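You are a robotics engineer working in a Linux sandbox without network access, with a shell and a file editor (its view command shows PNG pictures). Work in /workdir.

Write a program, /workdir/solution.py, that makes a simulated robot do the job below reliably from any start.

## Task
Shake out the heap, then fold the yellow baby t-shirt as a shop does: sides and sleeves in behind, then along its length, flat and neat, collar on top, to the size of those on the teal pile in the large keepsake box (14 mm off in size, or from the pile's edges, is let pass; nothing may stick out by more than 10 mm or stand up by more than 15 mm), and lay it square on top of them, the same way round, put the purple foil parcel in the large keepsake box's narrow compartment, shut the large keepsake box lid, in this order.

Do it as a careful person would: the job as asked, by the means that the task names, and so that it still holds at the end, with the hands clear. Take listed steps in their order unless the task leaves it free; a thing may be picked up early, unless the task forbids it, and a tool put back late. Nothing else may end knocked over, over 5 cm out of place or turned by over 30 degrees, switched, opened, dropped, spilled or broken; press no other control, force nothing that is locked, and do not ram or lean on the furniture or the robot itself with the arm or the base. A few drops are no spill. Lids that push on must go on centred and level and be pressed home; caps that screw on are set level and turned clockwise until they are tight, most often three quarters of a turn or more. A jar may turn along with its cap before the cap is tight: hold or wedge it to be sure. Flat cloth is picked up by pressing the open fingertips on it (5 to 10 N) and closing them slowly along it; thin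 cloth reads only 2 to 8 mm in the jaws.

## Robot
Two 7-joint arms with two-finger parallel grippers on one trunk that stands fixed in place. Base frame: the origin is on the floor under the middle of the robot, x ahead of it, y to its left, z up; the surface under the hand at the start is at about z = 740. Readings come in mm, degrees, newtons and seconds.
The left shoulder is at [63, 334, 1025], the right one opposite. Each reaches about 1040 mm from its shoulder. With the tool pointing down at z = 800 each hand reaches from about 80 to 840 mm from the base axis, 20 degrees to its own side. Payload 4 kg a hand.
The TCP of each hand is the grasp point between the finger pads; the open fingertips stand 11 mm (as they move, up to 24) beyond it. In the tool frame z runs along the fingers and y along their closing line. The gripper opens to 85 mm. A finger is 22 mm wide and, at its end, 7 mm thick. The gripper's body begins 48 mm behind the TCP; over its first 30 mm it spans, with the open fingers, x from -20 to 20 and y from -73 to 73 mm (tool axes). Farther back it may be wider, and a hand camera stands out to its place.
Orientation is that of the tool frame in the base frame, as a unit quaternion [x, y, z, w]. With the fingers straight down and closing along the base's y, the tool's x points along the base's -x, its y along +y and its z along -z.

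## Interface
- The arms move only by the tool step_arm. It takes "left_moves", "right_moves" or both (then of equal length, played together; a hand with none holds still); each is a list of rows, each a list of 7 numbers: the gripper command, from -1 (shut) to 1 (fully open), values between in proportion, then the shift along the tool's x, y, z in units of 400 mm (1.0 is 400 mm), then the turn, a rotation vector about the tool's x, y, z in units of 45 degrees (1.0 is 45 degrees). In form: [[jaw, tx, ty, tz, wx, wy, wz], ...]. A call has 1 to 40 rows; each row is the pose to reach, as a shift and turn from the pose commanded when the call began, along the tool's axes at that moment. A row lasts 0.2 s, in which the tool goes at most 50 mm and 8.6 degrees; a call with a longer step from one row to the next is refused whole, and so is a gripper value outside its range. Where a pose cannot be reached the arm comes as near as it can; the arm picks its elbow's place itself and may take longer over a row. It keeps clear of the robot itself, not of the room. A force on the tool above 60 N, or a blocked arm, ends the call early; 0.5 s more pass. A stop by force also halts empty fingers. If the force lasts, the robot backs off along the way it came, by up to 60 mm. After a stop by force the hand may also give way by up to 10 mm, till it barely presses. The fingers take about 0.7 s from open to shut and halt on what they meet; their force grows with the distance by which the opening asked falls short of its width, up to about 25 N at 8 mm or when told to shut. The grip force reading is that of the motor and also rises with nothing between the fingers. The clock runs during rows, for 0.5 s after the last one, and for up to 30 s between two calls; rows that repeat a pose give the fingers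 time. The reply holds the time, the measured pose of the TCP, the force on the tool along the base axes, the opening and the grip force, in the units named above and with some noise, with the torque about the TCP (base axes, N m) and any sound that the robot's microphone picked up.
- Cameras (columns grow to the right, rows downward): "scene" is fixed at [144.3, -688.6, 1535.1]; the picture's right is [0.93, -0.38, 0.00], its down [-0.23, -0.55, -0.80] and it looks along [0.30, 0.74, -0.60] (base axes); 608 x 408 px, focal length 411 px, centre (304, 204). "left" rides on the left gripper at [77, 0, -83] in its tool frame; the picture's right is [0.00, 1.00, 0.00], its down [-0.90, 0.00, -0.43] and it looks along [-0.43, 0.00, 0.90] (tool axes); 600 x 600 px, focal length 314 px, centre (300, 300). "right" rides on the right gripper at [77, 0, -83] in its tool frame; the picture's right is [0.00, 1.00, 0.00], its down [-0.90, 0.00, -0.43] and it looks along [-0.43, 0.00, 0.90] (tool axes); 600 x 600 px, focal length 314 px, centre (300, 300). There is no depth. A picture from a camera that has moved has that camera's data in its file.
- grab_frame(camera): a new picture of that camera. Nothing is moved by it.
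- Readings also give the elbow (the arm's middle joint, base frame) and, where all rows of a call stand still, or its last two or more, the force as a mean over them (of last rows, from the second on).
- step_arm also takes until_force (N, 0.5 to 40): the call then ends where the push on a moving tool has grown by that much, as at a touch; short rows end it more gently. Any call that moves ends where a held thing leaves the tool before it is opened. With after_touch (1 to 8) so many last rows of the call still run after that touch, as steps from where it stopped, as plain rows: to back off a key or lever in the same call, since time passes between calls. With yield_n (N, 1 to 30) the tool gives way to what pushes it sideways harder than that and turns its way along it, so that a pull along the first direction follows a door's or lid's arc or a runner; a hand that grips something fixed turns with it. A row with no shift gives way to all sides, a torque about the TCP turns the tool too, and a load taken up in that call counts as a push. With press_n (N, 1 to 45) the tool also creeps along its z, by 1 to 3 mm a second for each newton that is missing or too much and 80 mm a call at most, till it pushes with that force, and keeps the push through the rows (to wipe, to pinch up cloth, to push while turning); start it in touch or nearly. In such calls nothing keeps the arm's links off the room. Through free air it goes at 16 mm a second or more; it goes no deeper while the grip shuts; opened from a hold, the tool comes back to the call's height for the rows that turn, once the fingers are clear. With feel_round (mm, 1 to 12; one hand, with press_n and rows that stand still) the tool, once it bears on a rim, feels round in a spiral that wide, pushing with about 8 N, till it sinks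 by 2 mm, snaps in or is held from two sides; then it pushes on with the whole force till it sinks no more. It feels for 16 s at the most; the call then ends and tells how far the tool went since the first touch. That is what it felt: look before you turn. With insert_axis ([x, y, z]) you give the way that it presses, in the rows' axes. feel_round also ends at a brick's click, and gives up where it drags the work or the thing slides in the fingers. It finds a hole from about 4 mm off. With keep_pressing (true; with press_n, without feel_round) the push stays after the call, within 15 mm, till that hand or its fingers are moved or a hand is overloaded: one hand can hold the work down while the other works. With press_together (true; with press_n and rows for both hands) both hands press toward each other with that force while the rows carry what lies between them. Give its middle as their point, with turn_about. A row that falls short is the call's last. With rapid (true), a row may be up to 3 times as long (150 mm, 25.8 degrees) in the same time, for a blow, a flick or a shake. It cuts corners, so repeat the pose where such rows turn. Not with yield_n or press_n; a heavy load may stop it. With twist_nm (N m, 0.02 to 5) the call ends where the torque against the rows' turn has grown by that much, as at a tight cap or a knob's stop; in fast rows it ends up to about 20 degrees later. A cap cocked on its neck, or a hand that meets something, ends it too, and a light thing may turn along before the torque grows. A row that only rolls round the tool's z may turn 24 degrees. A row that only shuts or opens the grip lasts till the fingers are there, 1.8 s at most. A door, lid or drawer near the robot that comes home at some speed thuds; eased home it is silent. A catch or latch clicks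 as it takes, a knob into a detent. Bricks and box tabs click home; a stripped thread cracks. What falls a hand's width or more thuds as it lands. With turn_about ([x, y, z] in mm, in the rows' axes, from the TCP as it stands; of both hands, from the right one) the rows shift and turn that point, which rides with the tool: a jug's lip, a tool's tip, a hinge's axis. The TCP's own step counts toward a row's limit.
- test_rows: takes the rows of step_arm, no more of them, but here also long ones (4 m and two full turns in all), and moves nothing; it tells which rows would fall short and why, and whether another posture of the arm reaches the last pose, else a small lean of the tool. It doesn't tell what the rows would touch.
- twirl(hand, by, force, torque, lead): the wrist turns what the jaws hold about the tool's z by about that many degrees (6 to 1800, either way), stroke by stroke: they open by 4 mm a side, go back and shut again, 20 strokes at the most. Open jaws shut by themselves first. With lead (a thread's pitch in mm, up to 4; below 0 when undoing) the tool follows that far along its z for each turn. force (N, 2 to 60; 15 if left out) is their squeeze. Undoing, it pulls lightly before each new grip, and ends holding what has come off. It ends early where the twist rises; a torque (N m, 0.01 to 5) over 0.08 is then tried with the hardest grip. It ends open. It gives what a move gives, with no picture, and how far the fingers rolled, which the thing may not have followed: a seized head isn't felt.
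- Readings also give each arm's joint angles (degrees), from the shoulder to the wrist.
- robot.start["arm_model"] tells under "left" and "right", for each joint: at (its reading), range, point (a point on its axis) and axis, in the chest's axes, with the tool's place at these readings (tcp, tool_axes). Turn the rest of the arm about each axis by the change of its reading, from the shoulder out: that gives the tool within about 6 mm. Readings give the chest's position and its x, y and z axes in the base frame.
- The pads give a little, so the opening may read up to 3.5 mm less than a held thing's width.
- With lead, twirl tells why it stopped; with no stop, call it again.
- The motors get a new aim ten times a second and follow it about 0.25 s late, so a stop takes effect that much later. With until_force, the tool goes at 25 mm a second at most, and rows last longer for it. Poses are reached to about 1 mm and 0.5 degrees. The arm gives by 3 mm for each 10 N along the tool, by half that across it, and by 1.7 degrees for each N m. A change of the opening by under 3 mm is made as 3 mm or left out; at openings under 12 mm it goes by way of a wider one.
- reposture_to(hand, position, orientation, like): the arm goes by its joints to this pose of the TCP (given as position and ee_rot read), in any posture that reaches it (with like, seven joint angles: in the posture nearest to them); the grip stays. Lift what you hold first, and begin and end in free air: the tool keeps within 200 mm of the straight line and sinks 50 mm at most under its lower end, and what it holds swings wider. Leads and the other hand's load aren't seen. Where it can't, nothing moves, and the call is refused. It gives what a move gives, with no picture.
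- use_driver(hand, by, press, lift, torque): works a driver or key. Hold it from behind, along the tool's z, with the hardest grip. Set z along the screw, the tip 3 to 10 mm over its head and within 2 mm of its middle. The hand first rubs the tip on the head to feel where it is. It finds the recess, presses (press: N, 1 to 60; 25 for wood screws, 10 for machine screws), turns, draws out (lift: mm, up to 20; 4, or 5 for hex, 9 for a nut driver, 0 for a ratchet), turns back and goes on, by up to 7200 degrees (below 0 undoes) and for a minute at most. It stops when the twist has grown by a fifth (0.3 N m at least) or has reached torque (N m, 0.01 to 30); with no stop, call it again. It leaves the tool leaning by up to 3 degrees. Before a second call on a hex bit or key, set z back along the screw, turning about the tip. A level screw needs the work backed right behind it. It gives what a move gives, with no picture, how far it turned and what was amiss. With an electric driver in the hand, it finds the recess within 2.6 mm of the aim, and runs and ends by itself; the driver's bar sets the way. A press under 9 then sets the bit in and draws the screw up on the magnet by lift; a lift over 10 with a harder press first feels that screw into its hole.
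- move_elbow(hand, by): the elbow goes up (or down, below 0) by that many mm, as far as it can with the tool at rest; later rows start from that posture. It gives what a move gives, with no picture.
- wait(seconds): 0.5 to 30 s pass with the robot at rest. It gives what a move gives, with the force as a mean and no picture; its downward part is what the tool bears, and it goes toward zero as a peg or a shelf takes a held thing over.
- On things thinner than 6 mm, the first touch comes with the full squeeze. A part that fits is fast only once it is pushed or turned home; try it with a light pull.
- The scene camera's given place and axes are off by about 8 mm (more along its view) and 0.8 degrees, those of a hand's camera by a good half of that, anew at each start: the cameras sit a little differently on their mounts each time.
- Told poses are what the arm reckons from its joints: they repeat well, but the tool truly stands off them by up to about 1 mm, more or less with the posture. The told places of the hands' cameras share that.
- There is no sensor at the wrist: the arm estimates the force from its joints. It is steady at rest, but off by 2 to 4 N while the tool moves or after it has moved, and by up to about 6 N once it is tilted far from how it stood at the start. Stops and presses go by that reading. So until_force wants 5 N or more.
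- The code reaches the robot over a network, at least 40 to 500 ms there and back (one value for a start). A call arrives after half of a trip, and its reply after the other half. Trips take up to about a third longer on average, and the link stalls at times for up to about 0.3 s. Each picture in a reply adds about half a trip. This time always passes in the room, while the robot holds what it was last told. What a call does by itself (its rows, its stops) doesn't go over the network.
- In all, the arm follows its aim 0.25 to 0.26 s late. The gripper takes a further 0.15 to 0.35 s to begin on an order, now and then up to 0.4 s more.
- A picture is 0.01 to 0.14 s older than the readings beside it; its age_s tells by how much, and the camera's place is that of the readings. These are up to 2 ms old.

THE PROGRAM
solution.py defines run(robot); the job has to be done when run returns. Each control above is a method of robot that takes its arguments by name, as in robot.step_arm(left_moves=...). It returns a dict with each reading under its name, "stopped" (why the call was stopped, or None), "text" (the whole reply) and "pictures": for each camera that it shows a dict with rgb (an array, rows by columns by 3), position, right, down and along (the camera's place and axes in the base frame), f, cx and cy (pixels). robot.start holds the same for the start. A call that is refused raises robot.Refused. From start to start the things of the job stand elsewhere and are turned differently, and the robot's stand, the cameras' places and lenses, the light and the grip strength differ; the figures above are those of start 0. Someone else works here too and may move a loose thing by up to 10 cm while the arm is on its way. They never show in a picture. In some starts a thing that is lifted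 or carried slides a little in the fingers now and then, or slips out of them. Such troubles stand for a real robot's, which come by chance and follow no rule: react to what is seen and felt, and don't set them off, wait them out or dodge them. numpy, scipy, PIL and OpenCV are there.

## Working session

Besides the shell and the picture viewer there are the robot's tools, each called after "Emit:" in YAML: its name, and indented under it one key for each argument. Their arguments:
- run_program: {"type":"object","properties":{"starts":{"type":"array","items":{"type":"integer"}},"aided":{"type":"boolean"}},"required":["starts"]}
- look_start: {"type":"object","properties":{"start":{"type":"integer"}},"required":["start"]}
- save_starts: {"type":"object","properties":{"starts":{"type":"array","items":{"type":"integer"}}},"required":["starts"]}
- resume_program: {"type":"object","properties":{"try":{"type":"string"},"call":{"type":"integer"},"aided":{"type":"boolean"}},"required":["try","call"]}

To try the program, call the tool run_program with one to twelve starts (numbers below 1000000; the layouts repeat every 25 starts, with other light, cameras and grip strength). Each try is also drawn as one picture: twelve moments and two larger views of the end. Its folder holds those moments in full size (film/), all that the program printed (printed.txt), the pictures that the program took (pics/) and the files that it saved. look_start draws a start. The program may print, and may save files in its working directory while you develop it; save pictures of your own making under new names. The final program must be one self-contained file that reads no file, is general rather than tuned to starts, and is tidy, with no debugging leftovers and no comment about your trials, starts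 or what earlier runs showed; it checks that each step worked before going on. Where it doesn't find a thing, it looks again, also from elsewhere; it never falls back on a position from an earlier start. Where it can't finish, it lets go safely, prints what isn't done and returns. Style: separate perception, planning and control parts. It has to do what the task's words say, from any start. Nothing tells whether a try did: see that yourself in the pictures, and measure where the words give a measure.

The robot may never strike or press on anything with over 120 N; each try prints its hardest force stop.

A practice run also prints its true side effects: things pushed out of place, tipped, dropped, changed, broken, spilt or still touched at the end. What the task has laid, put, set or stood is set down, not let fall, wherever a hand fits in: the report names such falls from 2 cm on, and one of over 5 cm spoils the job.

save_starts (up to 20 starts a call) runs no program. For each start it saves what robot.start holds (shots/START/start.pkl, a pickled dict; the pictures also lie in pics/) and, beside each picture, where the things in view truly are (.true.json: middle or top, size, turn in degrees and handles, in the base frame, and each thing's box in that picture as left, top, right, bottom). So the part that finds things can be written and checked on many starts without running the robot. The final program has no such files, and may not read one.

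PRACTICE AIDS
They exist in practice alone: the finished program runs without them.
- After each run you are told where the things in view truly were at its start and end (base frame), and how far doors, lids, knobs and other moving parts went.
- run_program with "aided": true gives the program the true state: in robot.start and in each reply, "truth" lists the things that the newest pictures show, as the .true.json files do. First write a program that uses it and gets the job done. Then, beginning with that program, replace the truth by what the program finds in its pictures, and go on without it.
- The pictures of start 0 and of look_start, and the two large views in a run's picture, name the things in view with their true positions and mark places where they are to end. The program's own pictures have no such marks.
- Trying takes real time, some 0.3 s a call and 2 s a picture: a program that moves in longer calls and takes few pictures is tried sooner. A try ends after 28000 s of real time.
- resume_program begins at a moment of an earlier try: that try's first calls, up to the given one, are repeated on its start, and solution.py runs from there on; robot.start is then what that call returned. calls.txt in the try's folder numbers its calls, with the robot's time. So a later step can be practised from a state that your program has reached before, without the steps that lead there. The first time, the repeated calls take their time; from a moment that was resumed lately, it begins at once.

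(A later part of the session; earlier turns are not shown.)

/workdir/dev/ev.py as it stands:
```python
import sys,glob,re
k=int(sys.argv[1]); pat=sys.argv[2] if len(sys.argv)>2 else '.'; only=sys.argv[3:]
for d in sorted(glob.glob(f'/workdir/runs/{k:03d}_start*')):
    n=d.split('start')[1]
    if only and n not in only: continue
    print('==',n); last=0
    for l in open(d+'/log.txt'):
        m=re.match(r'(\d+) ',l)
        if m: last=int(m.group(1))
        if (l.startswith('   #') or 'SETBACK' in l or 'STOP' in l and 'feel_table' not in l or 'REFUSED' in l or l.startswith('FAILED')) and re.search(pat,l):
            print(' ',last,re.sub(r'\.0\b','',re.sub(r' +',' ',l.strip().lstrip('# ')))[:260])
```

```bash
cd /workdir; cat src/p0_head* src/p2_plan* src/p3_move*
```

```text
"""Shake out and fold the yellow t-shirt, lay it on the pile in the keepsake box, put the
parcel in the narrow compartment and shut the lid.

Units are mm and degrees, in the base frame.  The parts are: geometry, perception (pictures to
places), planning (places to collision-free hand paths), control (paths to robot calls), and
the job, which strings them together and checks each step.
"""
from contextlib import suppress
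from dataclasses import dataclass
from itertools import combinations, cycle, permutations, product

import cv2
import numpy as np
from scipy.ndimage import distance_transform_edt, map_coordinates
from scipy.optimize import least_squares, minimize
from scipy.signal import find_peaks
from scipy.spatial.transform import Rotation

HANDS = ('left', 'right')
SIDE = {'left': 1, 'right': -1}
OTHER = {'left': 'right', 'right': 'left'}
UP = np.array([0., 0., 1.])

NOMINAL_TABLE = 740.
BOX_HALF = np.array([120.5, 138.3])     # front to hinge, side to side
BOX_HEIGHT = 84.
BOX_WALL = 6.
SLOT_OFFSET = -101.                   # middle of the narrow compartment, across the box
SLOT_WIDTH = 62.
SLOT_FLOOR = 42.
DIVIDER_OFFSET = -68.
DIVIDER_HEIGHT = 64.
LID_LENGTH = 242.
LID_THICKNESS = 20.
LID_OPEN = 102.
PILE_HEIGHT = 44.
PILE_SIZE = np.array([178., 163.])    # collar to fold, side to side
PARCEL_SIZE = np.array([90., 40., 36.])
SHIRT_LENGTH = 355.
SHIRT_WIDTH = 257.
SHIRT_SPAN = 400.
SHIRT_THICKNESS = 20.                 # when folded
FULL_DROP = 335.                      # how far the shirt hangs down from a cuff


class Setback(Exception):
    """A step did not go as planned."""


# ======================================================================================
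# Geometry
# ======================================================================================

def wrap(angle, period=360.):
    return (angle + period / 2) % period - period / 2


def heading(angle):
    """Level unit vector(s) of a compass angle."""
    a = np.radians(angle)
    return np.stack([np.cos(a), np.sin(a), np.zeros_like(a)], -1)


def bearing(v):
    v = np.asarray(v, float)
    return np.degrees(np.arctan2(v[..., 1], v[..., 0]))


def length(v):
    return np.linalg.norm(v, axis=-1)


def unit(v):
    return v / np.maximum(length(v), 1e-9)[..., None]


@dataclass
class Frame:
    """A level frame: u runs along its yaw, v to the left of that."""
    origin: np.ndarray
    yaw: float

    @property
    def axes(self):
        return np.array([heading(self.yaw), heading(self.yaw + 90.), UP])

    def at(self, u, v, height=0.):
        return self.origin + np.stack(np.broadcast_arrays(u, v, height), -1) @ self.axes

    def local(self, points):
        return (np.asarray(points) - self.origin) @ self.axes.T


def lid_point(box, out, across, angle=LID_OPEN, above=0.):
    """A point of the lid, `out` from the hinge and `above` its underside."""
    c, s = np.cos(np.radians(angle)), np.sin(np.radians(angle))
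    return box.at(BOX_HALF[0] - out * c + above * s, across, BOX_HEIGHT + out * s + above * c)


# ======================================================================================
# Planning
#
# A hand's pose is [x, y, z, roll, lean_x, lean_y]: the tip of the shut fingers, the compass
# angle of the camera's side (the jaws close across it), and the lean of the fingers from
# straight down, as a level vector in degrees.
# ======================================================================================

TIP = 24.                                   # from the TCP to the tip of the shut fingers
CAMERA = np.array([77., 0., -83. - TIP])    # from that tip, in the tool's axes
WIDE_OPEN = 85.
FINGER_WIDTH = 22.
FINGER_THICKNESS = 7.
HOVER = 60.                                 # height from which a hand comes straight down
PARCEL_BITE = 18.
LID_JAWS = 44.
SHOULDER_BITE = 54.                         # how much of the collar's end is taken into the jaws
LAYERS = 6.5                                # thickness of hem and shoulder, pressed together
# (u, height, lean) from the pile's middle: the folded end trails over the box's rim, so that it is laid taut
ONTO_PILE = ((-160., 205., -4.), (-165., 148., -10.), (-115., 128., -2.), (-50., 108., 10.),
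             (5., 70., 20.), (35., 34., 25.), (43., 17., 25.))


def pose(point, roll, lean=0., toward=None):
    return np.r_[point, roll, lean * heading(roll if toward is None else toward)[:2]]


def shifted(hand_pose, by):
    return hand_pose + np.r_[by, 0., 0., 0.]


def withdrawn(hand_pose, distance):
    return shifted(hand_pose, -distance * tool_axes(hand_pose)[:, 2])


def turned(hand_pose, points, by, tilt=np.zeros(3)):
    """A pose taken to other points, turned about the vertical and leant on by a level vector."""
    lean = length(hand_pose[4:]) * heading(bearing(hand_pose[4:]) + by) + tilt
    return np.concatenate([points, np.r_[hand_pose[3] + by, lean[:2]] + 0. * points], -1)


def pose_of(tip, axes, roll_near=0.):
    """The poses of a tool with these axes, their roll counted from near a given one."""
    camera, fingers = axes[..., 0], axes[..., 2]
    lean = np.degrees(np.arccos(np.clip(-fingers[..., 2:], -1., 1.))) * heading(bearing(fingers))[..., :2]
    unrolled = tool_axes(np.concatenate([tip, 0. * lean[..., :1], lean], -1))
    roll = np.degrees(np.arctan2(-np.sum(camera * unrolled[..., 1], -1), np.sum(camera * unrolled[..., 0], -1)))
    return np.concatenate([tip, roll_near + wrap(roll[..., None] - roll_near), lean], -1)


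def tool_axes(poses):
    """The tool's x, y and z as the columns of a matrix, for each pose."""
    flat = np.reshape(poses, (-1, 6))
    tilt = Rotation.from_rotvec(np.c_[flat[:, 5], -flat[:, 4], np.zeros(len(flat))], degrees=True)
    x = heading(flat[:, 3])
    upright = np.stack([x, np.cross(x, UP), np.broadcast_to(-UP, x.shape)], -1)
    return (tilt.as_matrix() @ upright).reshape(np.shape(poses)[:-1] + (3, 3))


def finger_reach(opening):
    """How far the fingertips stand beyond the TCP."""
    return TIP - 13. * (opening / WIDE_OPEN) ** 2.6


def pressing(goal, opening, depth):
    """The pose at which the lowest corner of the fingertips is that far below the goal's tip."""
    corner = FINGER_WIDTH / 2 * np.sin(np.radians(length(goal[4:])))
    return shifted(goal, tool_axes(goal)[:, 2] * (TIP - finger_reach(opening)) + (corner - depth) * UP)


def straddling(upright, leant, opening, height):
    """The pose whose far finger stays on the layers at `upright`, while the near one is that high over the table.

    The hand leans toward `leant` as far as the step between the two fingers needs it.
    """
    turn = leant - upright
    tilt = np.degrees(np.arcsin(min(LAYERS / (opening + FINGER_THICKNESS), 1.)))
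    tilted = upright + turn * min(tilt / length(turn[4:]), 1.)
    across, closing, fingers = tool_axes(tilted).T
    closing = closing * np.sign(closing[:2] @ turn[4:])
    far = fingers * (finger_reach(opening) - TIP) + closing * opening / 2
    lowest = far[2] - closing[2] * (opening + FINGER_THICKNESS) - FINGER_WIDTH / 2 * abs(across[2])
    return shifted(tilted, np.r_[-far[:2], height - lowest])


def row_count(a, b, pace=45., turn=8.4):
    """How many rows it takes from one pose to another."""
    lean = length(b[4:] - a[4:])
    return int(np.ceil(max(1., (length(b[:3] - a[:3]) + .42 * lean) / pace, (abs(b[3] - a[3]) + lean) / turn)))


def fit_batched(residuals, count, step, bound, rounds=30, tolerance=.004):
    """Least squares from zero, for residuals that take many trial vectors at once."""
    def slopes(x):
        values = residuals(x + np.vstack([np.zeros(count), step * np.eye(count)]))
        return (values[1:] - values[0]).T / step

    return least_squares(lambda x: residuals(x[None])[0], np.zeros(count), slopes, bounds=(-bound, bound),
                         x_scale=bound / 2.5, max_nfev=rounds, ftol=tolerance)


class Arm:
    """One arm with its elbow up: where its links lie and how near its limits are."""

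    def __init__(self, start, hand):
        model = start['arm_model'][hand]
        joints = np.array(model['point'], float)
        self.hand = hand
        self.shoulder = np.array(start['chest position']) + joints[1] @ np.array(start['chest axes'])
        self.upper, self.fore = length(joints[3] - joints[1]), length(joints[5] - joints[3])
        self.hand_length = length(np.array(model['tcp']) - joints[5]) + TIP

    def links(self, poses, axes):
        wrist = poses[..., :3] - self.hand_length * axes[..., 2]
        span = length(wrist - self.shoulder)[..., None]
        along = (wrist - self.shoulder) / span
        out = np.minimum((self.upper ** 2 - self.fore ** 2 + span ** 2) / (2 * span), self.upper)
        rise = np.sqrt(np.maximum(self.upper ** 2 - out ** 2, 0.))
        return self.shoulder + out * along + rise * unit(UP - along * along[..., 2:]), wrist

    @staticmethod
    def wrist_angles(forearm, axes):
        """How far the wrist is bent, and the tool rolled."""
        hinge = np.cross(forearm, axes[..., 2])
        return np.degrees([np.arccos(np.clip(np.sum(forearm * axes[..., 2], -1), -1., 1.)),
                           np.arctan2(np.sum(hinge * axes[..., 0], -1), -np.sum(hinge * axes[..., 1], -1))])

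    def margin(self, elbow, wrist, axes):
        """The distance from the nearest limit of reach or joint, or from a straight wrist, in mm or their like."""
        span, forearm = length(wrist - self.shoulder), unit(wrist - elbow)
        bend, twist = self.wrist_angles(forearm, axes)
        below = np.cross(unit(np.cross(UP, wrist - self.shoulder)), forearm)
        droop = np.degrees(np.arctan2(np.sum(axes[..., 2] * below, -1), np.sum(axes[..., 2] * forearm, -1)))
        return np.min([self.upper + self.fore - 8. - span, span - 260., length(wrist[..., :2]) - 230., 3. * (117. - bend),
                       2. * (172. - abs(twist)) + 4. * np.maximum(25. - bend, 0.) ** 2,
                       np.maximum(14. + .8 * droop, 11.)], 0)

    def spheres(self, poses, axes, elbow, wrist, opening):
        """Centres and radii of spheres that hold fingers (the first four), hand and arm."""
        w = opening / 2
        paired = [(0., w + 2., -13., 9.), (0., w + 6., -33., 11.), (0., w + 15., -56., 16.),
                  (0., .6 * w + 24., -88., 22.), (52., 24., -205., 24.)]
        hand = np.array([(x, s * y, z, r) for x, y, z, r in paired for s in (1, -1)] +
                        [(*CAMERA, 26.), (0., 0., -125., 42.)] + [(0., 0., z, 46.) for z in (-175., -228., -280.)])
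        arm = [wrist + f * (elbow - wrist) for f in (0., .2, .4, .7, 1.)] + [(elbow + self.shoulder) / 2]
        centres = poses[..., None, :3] + hand[:, :3] @ np.swapaxes(axes, -1, -2)
        return np.concatenate([centres, np.stack(arm, -2)], -2), np.r_[hand[:, 3], np.full(len(arm), 47.)]

    def facing(self, hand_pose):
        """The compass angle from the shoulder to the wrist."""
        return bearing(self.links(hand_pose, tool_axes(hand_pose))[1] - self.shoulder)

    def unwound(self, hand_pose):
        """The same pose, with its roll counted from the middle of the last joint's range."""
        facing, unwound = self.facing(hand_pose), np.array(hand_pose)
        unwound[..., 3] = facing + wrap(unwound[..., 3] - facing)
        return unwound

    def elbow_up_joints(self, hand_pose):
        axes, facing = tool_axes(hand_pose), self.facing(hand_pose)
        elbow, wrist = self.links(hand_pose, axes)
        upper, forearm, normal = unit(elbow - self.shoulder), unit(wrist - elbow), heading(facing + 90.)
        tilts = np.degrees(np.arctan2([upper @ heading(facing), forearm @ heading(facing)], [upper[2], forearm[2]]))
        swivel = np.degrees(np.arctan2(axes[:, 2] @ normal, axes[:, 2] @ np.cross(normal, forearm)))
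        (bend, twist), side = self.wrist_angles(forearm, axes), SIDE[self.hand]
        return [-side * facing, tilts[0], 0., wrap(tilts[1] - tilts[0]), side * swivel, bend, -side * twist]


class Room:
    """What the arms must keep clear of: the table and some blocks."""

    def __init__(self, table, box=None, parcel=None, hollow=False, lid=True):
        self.table, self.blocks = table, []
        if box is not None and hollow:
            a, b, t = *BOX_HALF, BOX_WALL / 2
            for s in (1, -1):
                self.add(box, (s * (a - t), 0.), (t, b), BOX_HEIGHT)
                self.add(box, (0., s * (b - t)), (a, t), BOX_HEIGHT)
            self.add(box, (0., DIVIDER_OFFSET), (a, 2.), DIVIDER_HEIGHT)
        elif box is not None:
            self.add(box, (0., 0.), BOX_HALF, BOX_HEIGHT + (0. if lid else LID_THICKNESS))
        if box is not None and lid:
            middle = lid_point(box, LID_LENGTH / 2 + 4., 0., above=30.)
            axes = unit(np.array([lid_point(box, 1., 0.), lid_point(box, 0., 1.), lid_point(box, 0., 0., above=1.)])
                        - lid_point(box, 0., 0.))
            self.blocks.append((middle, axes, np.array([LID_LENGTH / 2 + 6., BOX_HALF[1], 30.])))
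        if parcel is not None:
            self.add(parcel, (0., 0.), PARCEL_SIZE[:2] / 2, PARCEL_SIZE[2])

    def add(self, frame, middle, half, height):
        self.blocks.append((frame.at(*middle, height / 2), frame.axes, np.r_[half, height / 2]))

    def distance(self, points):
        nearest = np.full(points.shape[:-1], 500.)
        for middle, axes, half in self.blocks:
            out = abs((points - middle) @ axes.T) - half
            nearest = np.minimum(nearest, length(np.maximum(out, 0.)) + np.minimum(out.max(-1), 0.))
        return nearest

    def clearance(self, centres, radii):
        over_table = (centres[..., 4:, 2] - radii[4:]).min(-1) - self.table + 10.
        return np.minimum((self.distance(centres) - radii).min(-1), over_table)


class Planner:
    """Chooses hand poses and paths that are within reach and clear of the room and each other."""
    WANTED = 22.
    HOPELESS = 75.

    def __init__(self, start, room):
        self.arms = {hand: Arm(start, hand) for hand in HANDS}
        self.room = room

    def body(self, hand, poses, opening):
        """An arm's leeway from its limits and from the room, and its spheres."""
        arm, axes = self.arms[hand], tool_axes(poses)
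        elbow, wrist = arm.links(poses, axes)
        centres, radii = arm.spheres(poses, axes, elbow, wrist, opening)
        return arm.margin(elbow, wrist, axes), self.room.clearance(centres, radii), (centres, radii)

    @staticmethod
    def gap(one, other):
        (a, ra), (b, rb) = one, other
        squares = (a * a).sum(-1)[..., :, None] + (b * b).sum(-1)[..., None, :] - 2 * a @ np.swapaxes(b, -1, -2)
        return (np.sqrt(np.maximum(squares, 0.)) - ra[:, None] - rb).min((-1, -2))

    def trouble(self, leeway):
        return (np.maximum(self.WANTED - leeway, 0.) / 7.) ** 2 + (np.maximum(6. - leeway, 0.) / 1.5) ** 2

    def choose(self, options, opening):
        """The cheapest option for each hand.

        options: hand -> (poses, costs), where each option is a run of poses that must all be
< truncated lines 333-527 >
...sideways[..., None] * heading(roll) + (forward + onward)[..., None] * heading(yaws + skew)
        return np.concatenate([points[hand] + 0. * lean, roll[..., None], lean[..., :2]], -1)

    def residuals(x, quarters):
        parts, spheres = [], []
        for hand, quarter, own in zip(HANDS, quarters, np.hsplit(x, 2)):
            run = poses(own, hand, quarter)
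            reach, clear, body = planner.body(hand, run, 34.)
            smoothing = planner.body(hand, shifted(run[:, -1], 35. * pile.axes[0]), 34.)[0]
            spheres.append(body)
            parts += [own / [22., 8., 25., 12., 30., 9., 40., 20., 5., 14., 12.], np.diff(own[:, :4]) / [20., 18., 18.],
                      np.diff(own[:, 4:8]) / [30., 16., 16.], np.sqrt(planner.trouble(np.c_[reach, smoothing, clear]) / 2.)]
        return np.hstack([*parts, np.sqrt(planner.trouble(planner.gap(*spheres)) / 4.)])

    fits = [(fit_batched(lambda x: residuals(x, quarters), 22, .3, 60.), quarters) for quarters in product((-90., 90.), repeat=2)]
    fit, quarters = min(fits, key=lambda f: f[0].cost)
    if 2 * fit.cost > planner.HOPELESS:
        raise Setback('the hem lies out of reach')
    runs = {hand: poses(own[None], hand, quarter)[0] for hand, quarter, own in zip(HANDS, quarters, fit.x.reshape(2, -1))}
    return {hand: run + (planner.arms[hand].unwound(run[0]) - run[0]) for hand, run in runs.items()}


def plan_transfer(planner, hand, source, target):
    """Poses of a hand that grips the parcel across its width at two places, and their cost."""
    runs, costs = [], []
    for first, second, lean in product((0., 180.), (0., 180.), np.arange(-40., 41., 5.)):
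        tip = PARCEL_SIZE[2] - PARCEL_BITE + 7. * abs(np.sin(np.radians(lean)))
        runs.append([planner.arms[hand].unwound(pose(frame.at(0., 0., tip + above), frame.yaw + flip, lean))
                     for frame, flip, above in ((source, first, HOVER), (target, second, HOVER))])
        costs.append((lean / 18.) ** 2 + abs(runs[-1][1][3] - runs[-1][0][3]) / 180.)
    chosen, cost = planner.choose({hand: (np.array(runs), np.array(costs))}, 50.)
    return shifted(chosen[hand], -HOVER * UP), cost


def plan_lid(planner, box):
    """A hand and its way round the lid's arc, with its jaws loosely round a free corner."""
    angles, progress = np.linspace(LID_OPEN, 5.6, 12), np.linspace(0., 1., 12)[:, None]
    hinge = lid_point(box, 0., 0.)
    out, above = lid_point(box, 1., 0., angles) - hinge, lid_point(box, 0., 0., angles, 1.) - hinge
    runs, costs = [], []
    for side, camera, first, last, skew in product((1, -1), (1, -1), (10., 35., 60., 85.), (5., 25., 45., 65.), (0., 15., 30.)):
        slant, tilt = np.radians(first + progress * (last - first)), np.radians(skew) * (1. - progress)
        inward = -np.cos(slant) * side * box.axes[1] - np.sin(slant) * out
        fingers = np.cos(tilt) * inward + np.sin(tilt) * above
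        closing = camera * (np.cos(tilt) * above - np.sin(tilt) * inward)
        tips = lid_point(box, LID_LENGTH - 18., side * (BOX_HALF[1] - 18.), angles, LID_THICKNESS / 2 + 9. * np.tan(tilt[:, 0]))
        run = pose_of(tips, np.stack([np.cross(closing, fingers), closing, fingers], -1))
        run[:, 3] = np.unwrap(run[:, 3], period=360.)
        runs.append([withdrawn(run[0], 75.), *run, withdrawn(run[-1], 55.)])
        costs.append(abs(last - first) / 60. + (skew / 20.) ** 2)
    plans = [planner.choose({hand: (np.array(runs), np.array(costs))}, LID_JAWS) for hand in HANDS]
    (hand, run), = min(plans, key=lambda plan: plan[1])[0].items()
    return hand, run + (planner.arms[hand].unwound(run[0]) - run[0])


# ======================================================================================
# Control
# ======================================================================================

def jaws_ahead(rows):
    """Rows of (pose, opening) with each opening asked for a row early, since the jaws lag the arm."""
    return [(at, opening) for (at, _), (_, opening) in zip(rows, rows[1:] + rows[-1:])]


class Hands:
    """Drives the arms along poses and keeps track of what they were last told."""

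    def __init__(self, robot, planner):
        self.robot, self.planner, self.reading = robot, planner, robot.start
        self.pose = {hand: self.measured(hand) for hand in HANDS}
        self.opening = {hand: min(self.width(hand), WIDE_OPEN) for hand in HANDS}
        self.mount = {hand: np.zeros(6) for hand in HANDS}

    def width(self, hand):
        return self.reading[hand + '_gripper_width']

    def holds_cloth(self, hand):
        return self.width(hand) > .9

    def holds_parcel(self, hand):
        return self.width(hand) > self.opening[hand] + 1.2

    def measured(self, hand):
        axes = Rotation.from_quat(self.reading[hand + '_ee_rot']).as_matrix()
        tip = np.array(self.reading[hand + '_position']) + TIP * axes[:, 2]
        facing = self.planner.arms[hand].facing(pose_of(tip, axes))
        return pose_of(tip, axes, facing - SIDE[hand] * self.reading[hand + '_joint angles'][6])

    def look(self, hand):
        return Picture(self.robot.grab_frame(camera=hand)['pictures'][hand], self.mount[hand])

    def play(self, tracks, **options):
        """Run rows of (pose, opening); returns whether a wanted touch ended them."""
        count = max(map(len, tracks.values()))
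        tracks = {hand: rows + rows[-1:] * (count - len(rows)) for hand, rows in tracks.items()}
        for first in range(0, count, 40):
            batch = {hand: rows[first:first + 40] for hand, rows in tracks.items()}
            moves = {hand + '_moves': [self.row(hand, *row) for row in rows] for hand, rows in batch.items()}
            try:
                self.reading = self.robot.step_arm(**moves, **options)
            except self.robot.Refused as refusal:
                raise Setback(f'a move was refused: {refusal}') from refusal
            for hand, rows in batch.items():
                self.pose[hand], self.opening[hand] = rows[-1]
            astray = max(length(self.measured(hand)[:3] - self.pose[hand][:3]) for hand in batch) > 15.
            if self.reading['stopped'] or astray:
                self.pose.update({hand: self.measured(hand) for hand in batch})
                if 'until_force' in options and self.reading['stopped']:
                    return True
                raise Setback(f"a move ended early: {self.reading['stopped'] or 'out of reach'}")
        return False

    def row(self, hand, goal, opening):
        here, there = tool_axes(self.pose[hand]), tool_axes(goal)
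        shift = (goal[:3] - TIP * there[:, 2] - self.pose[hand][:3] + TIP * here[:, 2]) @ here
        turn = Rotation.from_matrix(here.T @ there).as_rotvec(degrees=True)
        return np.r_[np.clip(2 * opening / WIDE_OPEN - 1., -1., 1.), shift / 400., turn / 45.].tolist()

    def paced(self, tracks, pace=48.):
        """Rows of (pose, opening), with more put in where a step is too long; the hands pass the given ones together."""
        tracks = {hand: [(self.pose[hand], None), *rows] for hand, rows in tracks.items()}
        paced = {hand: [] for hand in tracks}
        for k in range(min(map(len, tracks.values())) - 1):
            count = max(row_count(rows[k][0], rows[k + 1][0], pace) for rows in tracks.values())
            for hand, rows in tracks.items():
                (a, _), (b, opening) = rows[k:k + 2]
                paced[hand] += [(a + (b - a) * (i + 1) / count, opening) for i in range(count)]
        return paced

    def tracks(self, ways, pace=45., opening=None):
        return self.paced({hand: [(at, self.opening[hand] if opening is None else opening) for at in way]
                           for hand, way in ways.items()}, pace)

    def follow(self, ways, pace=45., opening=None, **options):
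        return self.play(self.tracks(ways, pace, opening), **options)

    def eased(self, ways, slack):
        """Waypoints bent by their slack as far as reach and clearance need it, and what they still lack."""
        count = len(next(iter(ways.values())))
        given = np.array([[self.pose[hand], *ways.get(hand, [self.pose[hand]] * count)] for hand in HANDS])
        slacks = np.zeros_like(given)
        slacks[[hand in ways for hand in HANDS], 1:] = slack
        eased, short = self.planner.ease(given, slacks, self.opening)
        return {hand: eased[i, 1:] for i, hand in enumerate(HANDS) if hand in ways}, short

    def carry(self, ways, slack=(0., 0., 0., 0., 14., 14.), pace=40.):
        self.mend_postures()
        ways, short = self.eased(ways, slack)
        if short > 16.:
            raise Setback('there is no free way for the hands')
        self.follow(ways, pace)

    def travel(self, goals, opening=None):
        """Go to the goals by a free way."""
        goals = {hand: self.planner.arms[hand].unwound(goal) for hand, goal in goals.items()}
        widths = {hand: self.opening[hand] if opening is None or hand not in goals else opening for hand in HANDS}
        ways, short = self.planner.route(self.pose, goals, widths)
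        if short > 12.:
            raise Setback('there is no free way for the hands')
        self.mend_postures()
        tracks = self.tracks({hand: ways[i, 1:] for i, hand in enumerate(HANDS) if hand in goals}, 48., opening)
        for hand, rows in tracks.items():
            rows[:len(rows) // 3] = [(at, min(width, self.opening[hand])) for at, width in rows[:len(rows) // 3]]
        self.play(tracks)
        self.mend_postures()

    def mend_postures(self):
        """Bring an arm whose elbow or wrist has wandered back to the posture that is planned with."""
        room = self.planner.room
        for hand, here in list(self.pose.items()):
            joints = self.reading[hand + '_joint angles']
            off = self.planner.arms[hand].links(here, tool_axes(here))[0] - self.reading[hand + '_elbow']
            wound_up = joints[1] < -30. or abs(joints[2]) > 75. or joints[5] < -35.
            in_free_air = self.opening[hand] > 0 and here[2] > room.table + 330. and room.distance(here[:3]) > 150.
            with suppress(self.robot.Refused, Setback):
                if wound_up and in_free_air:
                    self.reposture(hand, here)
                elif length(off) > 70. and length(here[4:]) < 70. and not wound_up:
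                    self.reading = self.robot.move_elbow(hand=hand, by=float(np.clip(off[2] + 6., -400., 400.)))

    def reposture(self, hand, goal):
        arm = self.planner.arms[hand]
        goal = arm.unwound(goal)
        axes = tool_axes(goal)
        try:
            self.reading = self.robot.reposture_to(
                hand=hand, position=(goal[:3] - TIP * axes[:, 2]).tolist(),
                orientation=Rotation.from_matrix(axes).as_quat().tolist(),
                like=[float(q) for q in arm.elbow_up_joints(goal)])
        except self.robot.Refused as refusal:
            raise Setback(f'a change of posture was refused: {refusal}') from refusal
        self.pose[hand] = self.measured(hand) if self.reading['stopped'] else goal

    def set_jaws(self, hands, opening):
        self.play({hand: [(self.pose[hand], opening)] for hand in hands})

    def wait(self, seconds):
        self.reading = self.robot.wait(seconds=seconds)

    def touch_down(self, hand, depth, force=6.):
        """Lower a hand till it touches something; returns its tip's height, or None."""
        touched = self.follow({hand: [shifted(self.pose[hand], -depth * UP)]}, 3., until_force=force)
        return self.measured(hand)[2] if touched else None

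    def pinch(self, goals, opening=40., press=3.5):
        """From just above the goals, press the open fingertips on the cloth, shut them along it and ease off."""
        tracks = self.tracks({hand: [pressing(goal, opening, press - 26.)] for hand, goal in goals.items()}, 40., opening)
        for hand, goal in goals.items():
            tracks[hand] += [(pressing(goal, opening, press - above), opening) for above in (14., 7., 3., 0., 0.)]
            tracks[hand] += [(pressing(goal, width, press), width) for width in (.68 * opening, 14., 0.)]
            tracks[hand] += [(pressing(goal, 0., -above), 0.) for above in (0., 3., 4., 4.)]
        self.play(tracks)
        return all(self.holds_cloth(hand) for hand in goals)

    def scoop(self, uprights, leants, opening, press=3.):
        """Let the held edge lie and pin it with the far fingers, while the near ones push up what reaches out below it."""
        closing = [*((width, -press) for width in np.arange(opening, 11., -4.)), (0., -press), (0., -press),
                   *((0., height) for height in (0., 2., 4., 5., 5.))]
        tracks = {}
        for hand, upright in uprights.items():
            here, leant = self.pose[hand], leants[hand]
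            spread = [straddling(upright, leant, opening, height) for height in (22., 22., 22., 12., 5., 1., -press, -press)]
            tracks[hand] = [(here, 0.), (here, 18.), (shifted(here + .25 * (spread[0] - here), 8. * UP), 18.)]
            tracks[hand] += [(at, opening) for at in spread]
            tracks[hand] += jaws_ahead([(straddling(upright, leant, max(width, 6.), height), width) for width, height in closing])
        self.play(self.paced(tracks))

    def shake(self, hands, direction):
        """Flap what the hands hold."""
        swing = [-100., 0., -100., 0., -100., 0., -50., -50.]
        self.play({hand: [(shifted(self.pose[hand], d * direction), 0.) for d in swing] for hand in hands}, rapid=True)

    def release(self, hands, opening, onward=np.zeros(3), rise=60.):
        """Open the jaws and draw them along the cloth, which rolls its edge out, then lift them off."""
        way = [.35 * onward, .7 * onward, onward, 1.1 * onward + .15 * rise * UP, 1.1 * onward + rise * UP]
        self.opening.update(dict.fromkeys(hands, opening))
        ways, _ = self.eased({hand: [shifted(self.pose[hand], by) for by in way] for hand in hands}, (0., 0., 0., 0., 5., 5.))
        self.follow({hand: [self.pose[hand], *ways[hand]] for hand in hands})

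    def unpinch(self, onward):
        """Open both hands' jaws away from their near fingers, which keep the cloth down and then smooth it out."""
        strokes = [*((width, 0., 0.) for width in np.arange(14., 55., 8.)), (54., 5., 2.), (54., 10., 4.),
                   (48., 16., 5.), (42., 22., 5.), (36., 28., 5.), (30., 34., 5.), (27., 38., 5.), (24., 41., 5.),
                   (24., 41., 14.), (24., 41., 30.), (24., 35., 60.), (24., 25., 90.)]
        tracks = {}
        for hand, here in self.pose.items():
            _, closing, fingers = tool_axes(here).T
            closing = closing * np.sign(closing @ onward)
            tracks[hand] = [(here, 14.)] + jaws_ahead(
                [(shifted(here, closing * (width - 14.) / 2 + fingers * (TIP - finger_reach(width)) + ahead * onward + above * UP), width)
                 for width, ahead, above in strokes])
        self.play(tracks)
```

```bash
cd /workdir; sed -n 284,348p src/p4_job.py
```

```text
    def spread_shirt(self):
        """Shake the shirt out till it lies flat on its face with the collar toward the robot."""
        leniency, hangings, went_wrong = 1., 0, False
        for _ in range(SPREADING_MOVES):
            footprint = self.shirt_outline()
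            hem, width = not went_wrong and find_hem(footprint) or (None, None)
            try:
                if hem and abs(wrap(hem.yaw - self.lane.yaw)) < 90.:
                    self.lay_by_hem(hem, width)
                elif hem and footprint.print_area > 60:
                    self.lay_by_ends(footprint, [hem.at(*extreme(footprint, hem, .3, -1.))], max)
                elif hem and (flat := FlatShirt(footprint, hem, width)).flaw < 3.:
                    if flat.flaw < leniency:
                        return flat
                    leniency += .15
                    self.lay_by_shoulders(flat)
                elif not went_wrong and (cuffs := spread_cuffs(footprint, self.lane)):
                    self.lay_by_edge(cuffs, BY_ENDS)
                else:
                    ends = [heap_cuff(footprint), *(self.lane.at(*extreme(footprint, self.lane, *way)) for way in ((.5, 1.), (-1., 0.)))]
                    hangings += 1
                    self.lay_by_ends(footprint, np.roll(ends, 1 - hangings, 0), max if hangings % 4 else min)
                went_wrong = False
            except Setback:
                self.put_down_cloth()
                went_wrong = True
        raise Setback('the shirt could not be spread flat')

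    # ---- folding -----------------------------------------------------------------------

    def turn_over(self, frame, u, v, crease, drop, wipe):
        """One hand pinches an edge at (u, v) and turns it over to the other side of a lengthwise crease."""
        points = frame.at(u, [v, 2 * np.sign(v) * crease - v])
        hand, run = self.planner.either_hand(points, [frame.yaw, frame.yaw + 180.], 32., play=45., stiffness=14.)
        self.take_cloth({hand: run}, 32.)
        self.carry_cloth({hand: flip_arc(*run, drop, 35.)}, (0., 0., 0., 0., 18., 18.), 25.)
        self.hands.release([hand], 20., wipe * unit(points[1] - points[0]) + 8. * UP)

    def fold_side(self, frame, side, footprint):
        """Fold in one side, first at the hem and then by the sleeve; returns the outline that is left."""
        for _ in range(5):
            corner, sleeve = extreme(footprint, frame, 1., side), extreme(footprint, frame, 0., side, (30., 200.))
            if side * corner[1] > 100.:
                self.turn_over(frame, corner[0] - 17., corner[1] - side * 4., HEM_CREASE, 11., 22.)
            elif side * sleeve[1] > 112.:
                self.turn_over(frame, sleeve[0] + 12., sleeve[1] - side * 8., SLEEVE_CREASE, 13., 25.)
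            else:
                return footprint
            footprint = self.shirt_outline()
        raise Setback('a side of the shirt would not stay folded')

    def stroke_in(self, strip, side, u, edge):
        """Rake a bulging edge inward with the open fingertips."""
        drag = np.clip(12. + 2. * (edge - STRIP_HALF), 20., 50.)
        points = strip.at(u, side * (edge + np.array([4., -12., -12. - drag])), [36., 8., 6.])
        hand, run = self.planner.either_hand(points, [strip.yaw + 90., strip.yaw - 90.], 36., play=20., lean_most=30.)
        self.send(hand, shifted(run[0], 25. * UP), 36., later=run)
        self.hands.follow({hand: [*run, shifted(run[-1], 50. * UP)]}, 12.)

    def pat(self, frame, spots, depth, opening, favourite):
        """Press the cloth down with the open fingertips, to that height over the frame."""
        hand, run = self.planner.either_hand([frame.at(*spot, depth) for spot in spots], [frame.yaw], opening,
                                             favourite, lean_most=30., stiffness=60.)
        self.send(hand, shifted(run[0], 60. * UP), opening, later=run)
        self.hands.follow({hand: [shifted(at, above * UP) for at in run for above in (45., 11., 0., 0., 45.)]}, 25.)
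```

```bash
cd /workdir/dev; python3 ev.py 035 "find_hem|lay_by|spread_cuffs|__init__ \('flaw|take_edge|Setback|setback|take_shirt_back|stack_shirt" 4314 4319 | cut -c1-230
```

```text
== 4314
  29 find_hem (None, 'area', np.int64(23251), 'print', np.int64(228))
  29 spread_cuffs None
  44 lay_by_ends done
  51 find_hem (([269.4, 42.7, 740.2], 2.1, 243.7), 'area', np.int64(66961), 'print', np.int64(1071))
  54 take_edge ([[274.5, 148.8, 740.2], [282.2, -62.8, 740.2]], {'left': [-82, 0, 0], 'right': [98, -1.4, 9.9]}, [2.4, 2.8])
  58 lay_by_hem done
  65 find_hem (([571.9, 54.3, 740.2], 190.8, 235.5), 'area', np.int64(85483), 'print', np.int64(0))
  65 __init__ ('flaw 1.13 width 236 depth 342 sleeves', [[118.7, 145.7], [71.7, -177.5]], 'area', np.int64(85483))
  68 take_edge ([[280.1, 78, 740.2], [290, -93.1, 740.2]], {'left': [-82, 0, 0], 'right': [-82, 0, 0]}, [4.4, 4.4])
  72 lay_by_shoulders done
  77 find_hem (([312.4, 37.4, 740.2], -5, 223.7), 'area', np.int64(71932), 'print', np.int64(1137))
  79 take_edge ([[329.8, 132.1, 740.2], [313, -58.9, 740.2]], {'left': [-82, 0, 0], 'right': [-82, 0, 0]}, [4.8, 2.8])
  83 lay_by_hem done
  87 find_hem (([576.4, 47.9, 740.2], 186.2, 230.8), 'area', np.int64(77918), 'print', np.int64(0))
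  87 __init__ ('flaw 1.92 width 231 depth 342 sleeves', [[115.8, 120.1], [84.8, -166.2]], 'area', np.int64(77918))
  89 take_edge ([[293.1, 93, 740.2], [289.2, -78.1, 740.2]], {'left': [-82, 0, 0], 'right': [-82, 0, 0]}, [4, 3.2])
  93 lay_by_shoulders done
  93 SETBACK Setback('the shirt could not be spread flat') ['stack_shirt', 'spread_shirt']
  102 take_shirt_back done
  102 stack_shirt raised the shirt could not be folded
  102 FAILED stack_shirt Traceback (most recent call last):
  110 take_shirt_back done
  114 find_hem (([304.3, 30.3, 740.2], 9.1, 194.3), 'area', np.int64(73347), 'print', np.int64(1014))
  116 take_edge ([[300.4, 111.8, 740.2], [326, -48.5, 740.2]], {'left': [-82, 0, 0], 'right': [-82, -0.7, 5]}, [2.4, 3.6])
  120 lay_by_hem done
  125 find_hem (([574.4, 47.7, 740.2], 186.7, 202.8), 'area', np.int64(75274), 'print', np.int64(0))
  125 __init__ ('flaw 2.58 width 203 depth 350 sleeves', [[103.4, 116.4], [116.7, -173.1]], 'area', np.int64(75274))
  127 take_edge ([[300.6, 113.2, 740.2], [264.3, -55.4, 740.2]], {'left': [-82, 0, 0], 'right': [-82, 0, 0]}, [3.2, 3.6])
  131 lay_by_shoulders done
  139 find_hem (([469, 158.6, 740.2], 264.7, 267.5), 'area', np.int64(70035), 'print', np.int64(784))
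  154 lay_by_ends done
  158 find_hem (None, 'area', np.int64(51344), 'print', np.int64(269))
  158 spread_cuffs None
  173 lay_by_ends done
  178 find_hem (([437.5, -97, 740.2], 83.4, 213.3), 'area', np.int64(48859), 'print', np.int64(223))
  180 take_edge ([[348.5, -77.6, 740.2], [528.6, -98.4, 740.2]], {'left': [-82, 0, 0], 'right': [-62, -4.7, 8.8]}, [3.2, 1.6])
  181 181 [480|3032] carry_cloth<shake_and_lay<lay_by_edge step 18 l[ 331.2 106.2 1099.3 -82.3 0.8 -0.4] F[ 0.3 -0.2 -0.1] w3.2 el21 q[ 10 6 -34 87 4 87 39] g41.5 r[ 356.4 -73.4 1099.3 -61.4 -5.3 6.9] F[ 0.9 -0.9 -1.2] w0 el20 q[ 
  181 lay_by_hem raised a move ended early: stopped in row 18 (right hand): the held thing left the tool; the commanded pose is now the measured one
  181 SETBACK Setback('a move ended early: stopped in row 18 (right hand): the held thing left the tool; the commanded pose is now the measured one') ['spread_shirt', 'new', 'lay_by_hem', 'lay_by_edge', 'shake_and_lay', 'carry_clo
== 4319
  29 find_hem (None, 'area', np.int64(22734), 'print', np.int64(220))
  29 spread_cuffs None
  44 lay_by_ends done
  48 find_hem (([382, 370.3, 739.7], -9.2, 237.5), 'area', np.int64(65232), 'print', np.int64(1113))
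  51 take_edge ([[407.2, 470.3, 739.7], [374.5, 267.4, 739.7]], {'left': [-90, -0, -5], 'right': [90, 0, 10]}, [3.3, 2.4])
  55 lay_by_hem done
  59 find_hem (([694.8, 335, 739.7], 186.3, 232.3), 'area', np.int64(87888), 'print', np.int64(0))
  59 __init__ ('flaw 1.03 width 232 depth 338 sleeves', [[97.2, 177.9], [71.7, -175.7]], 'area', np.int64(87888))
  61 take_edge ([[395.1, 387.1, 739.7], [403.4, 217.1, 739.7]], {'left': [90, 0, 0], 'right': [90, 0, 0]}, [3.3, 3.6])
  65 lay_by_shoulders done
  69 find_hem (None, 'area', np.int64(83705), 'print', np.int64(1130))
  69 spread_cuffs None
  84 lay_by_ends done
  88 find_hem (None, 'area', np.int64(58836), 'print', np.int64(0))
  88 spread_cuffs [[435.5, 199.6, 739.7], [634.4, 506.9, 739.7]]
  91 take_edge ([[435.5, 199.6, 739.7], [634.4, 506.9, 739.7]], {'left': [-90, 0, 0], 'right': [90, 0, 0]}, [3.6, 3.9])
  95 SETBACK Setback('the shirt could not be spread flat') ['stack_shirt', 'spread_shirt']
  104 take_shirt_back done
  104 stack_shirt raised the shirt could not be folded
  104 FAILED stack_shirt Traceback (most recent call last):
  112 take_shirt_back done
  116 find_hem (([402.8, 304.9, 739.7], 5.1, 246.7), 'area', np.int64(66631), 'print', np.int64(0))
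  118 take_edge ([[402.2, 412.6, 739.7], [421.3, 198.8, 739.7]], {'left': [-90, 0, -5], 'right': [90, 0, 5]}, [5.1, 2.7])
  122 lay_by_hem done
  126 find_hem (([685.9, 329.5, 739.7], 185.4, 246.5), 'area', np.int64(90869), 'print', np.int64(0))
  126 __init__ ('flaw 0.58 width 247 depth 346 sleeves', [[93.6, 188.1], [90.3, -202.8]], 'area', np.int64(90869))
```

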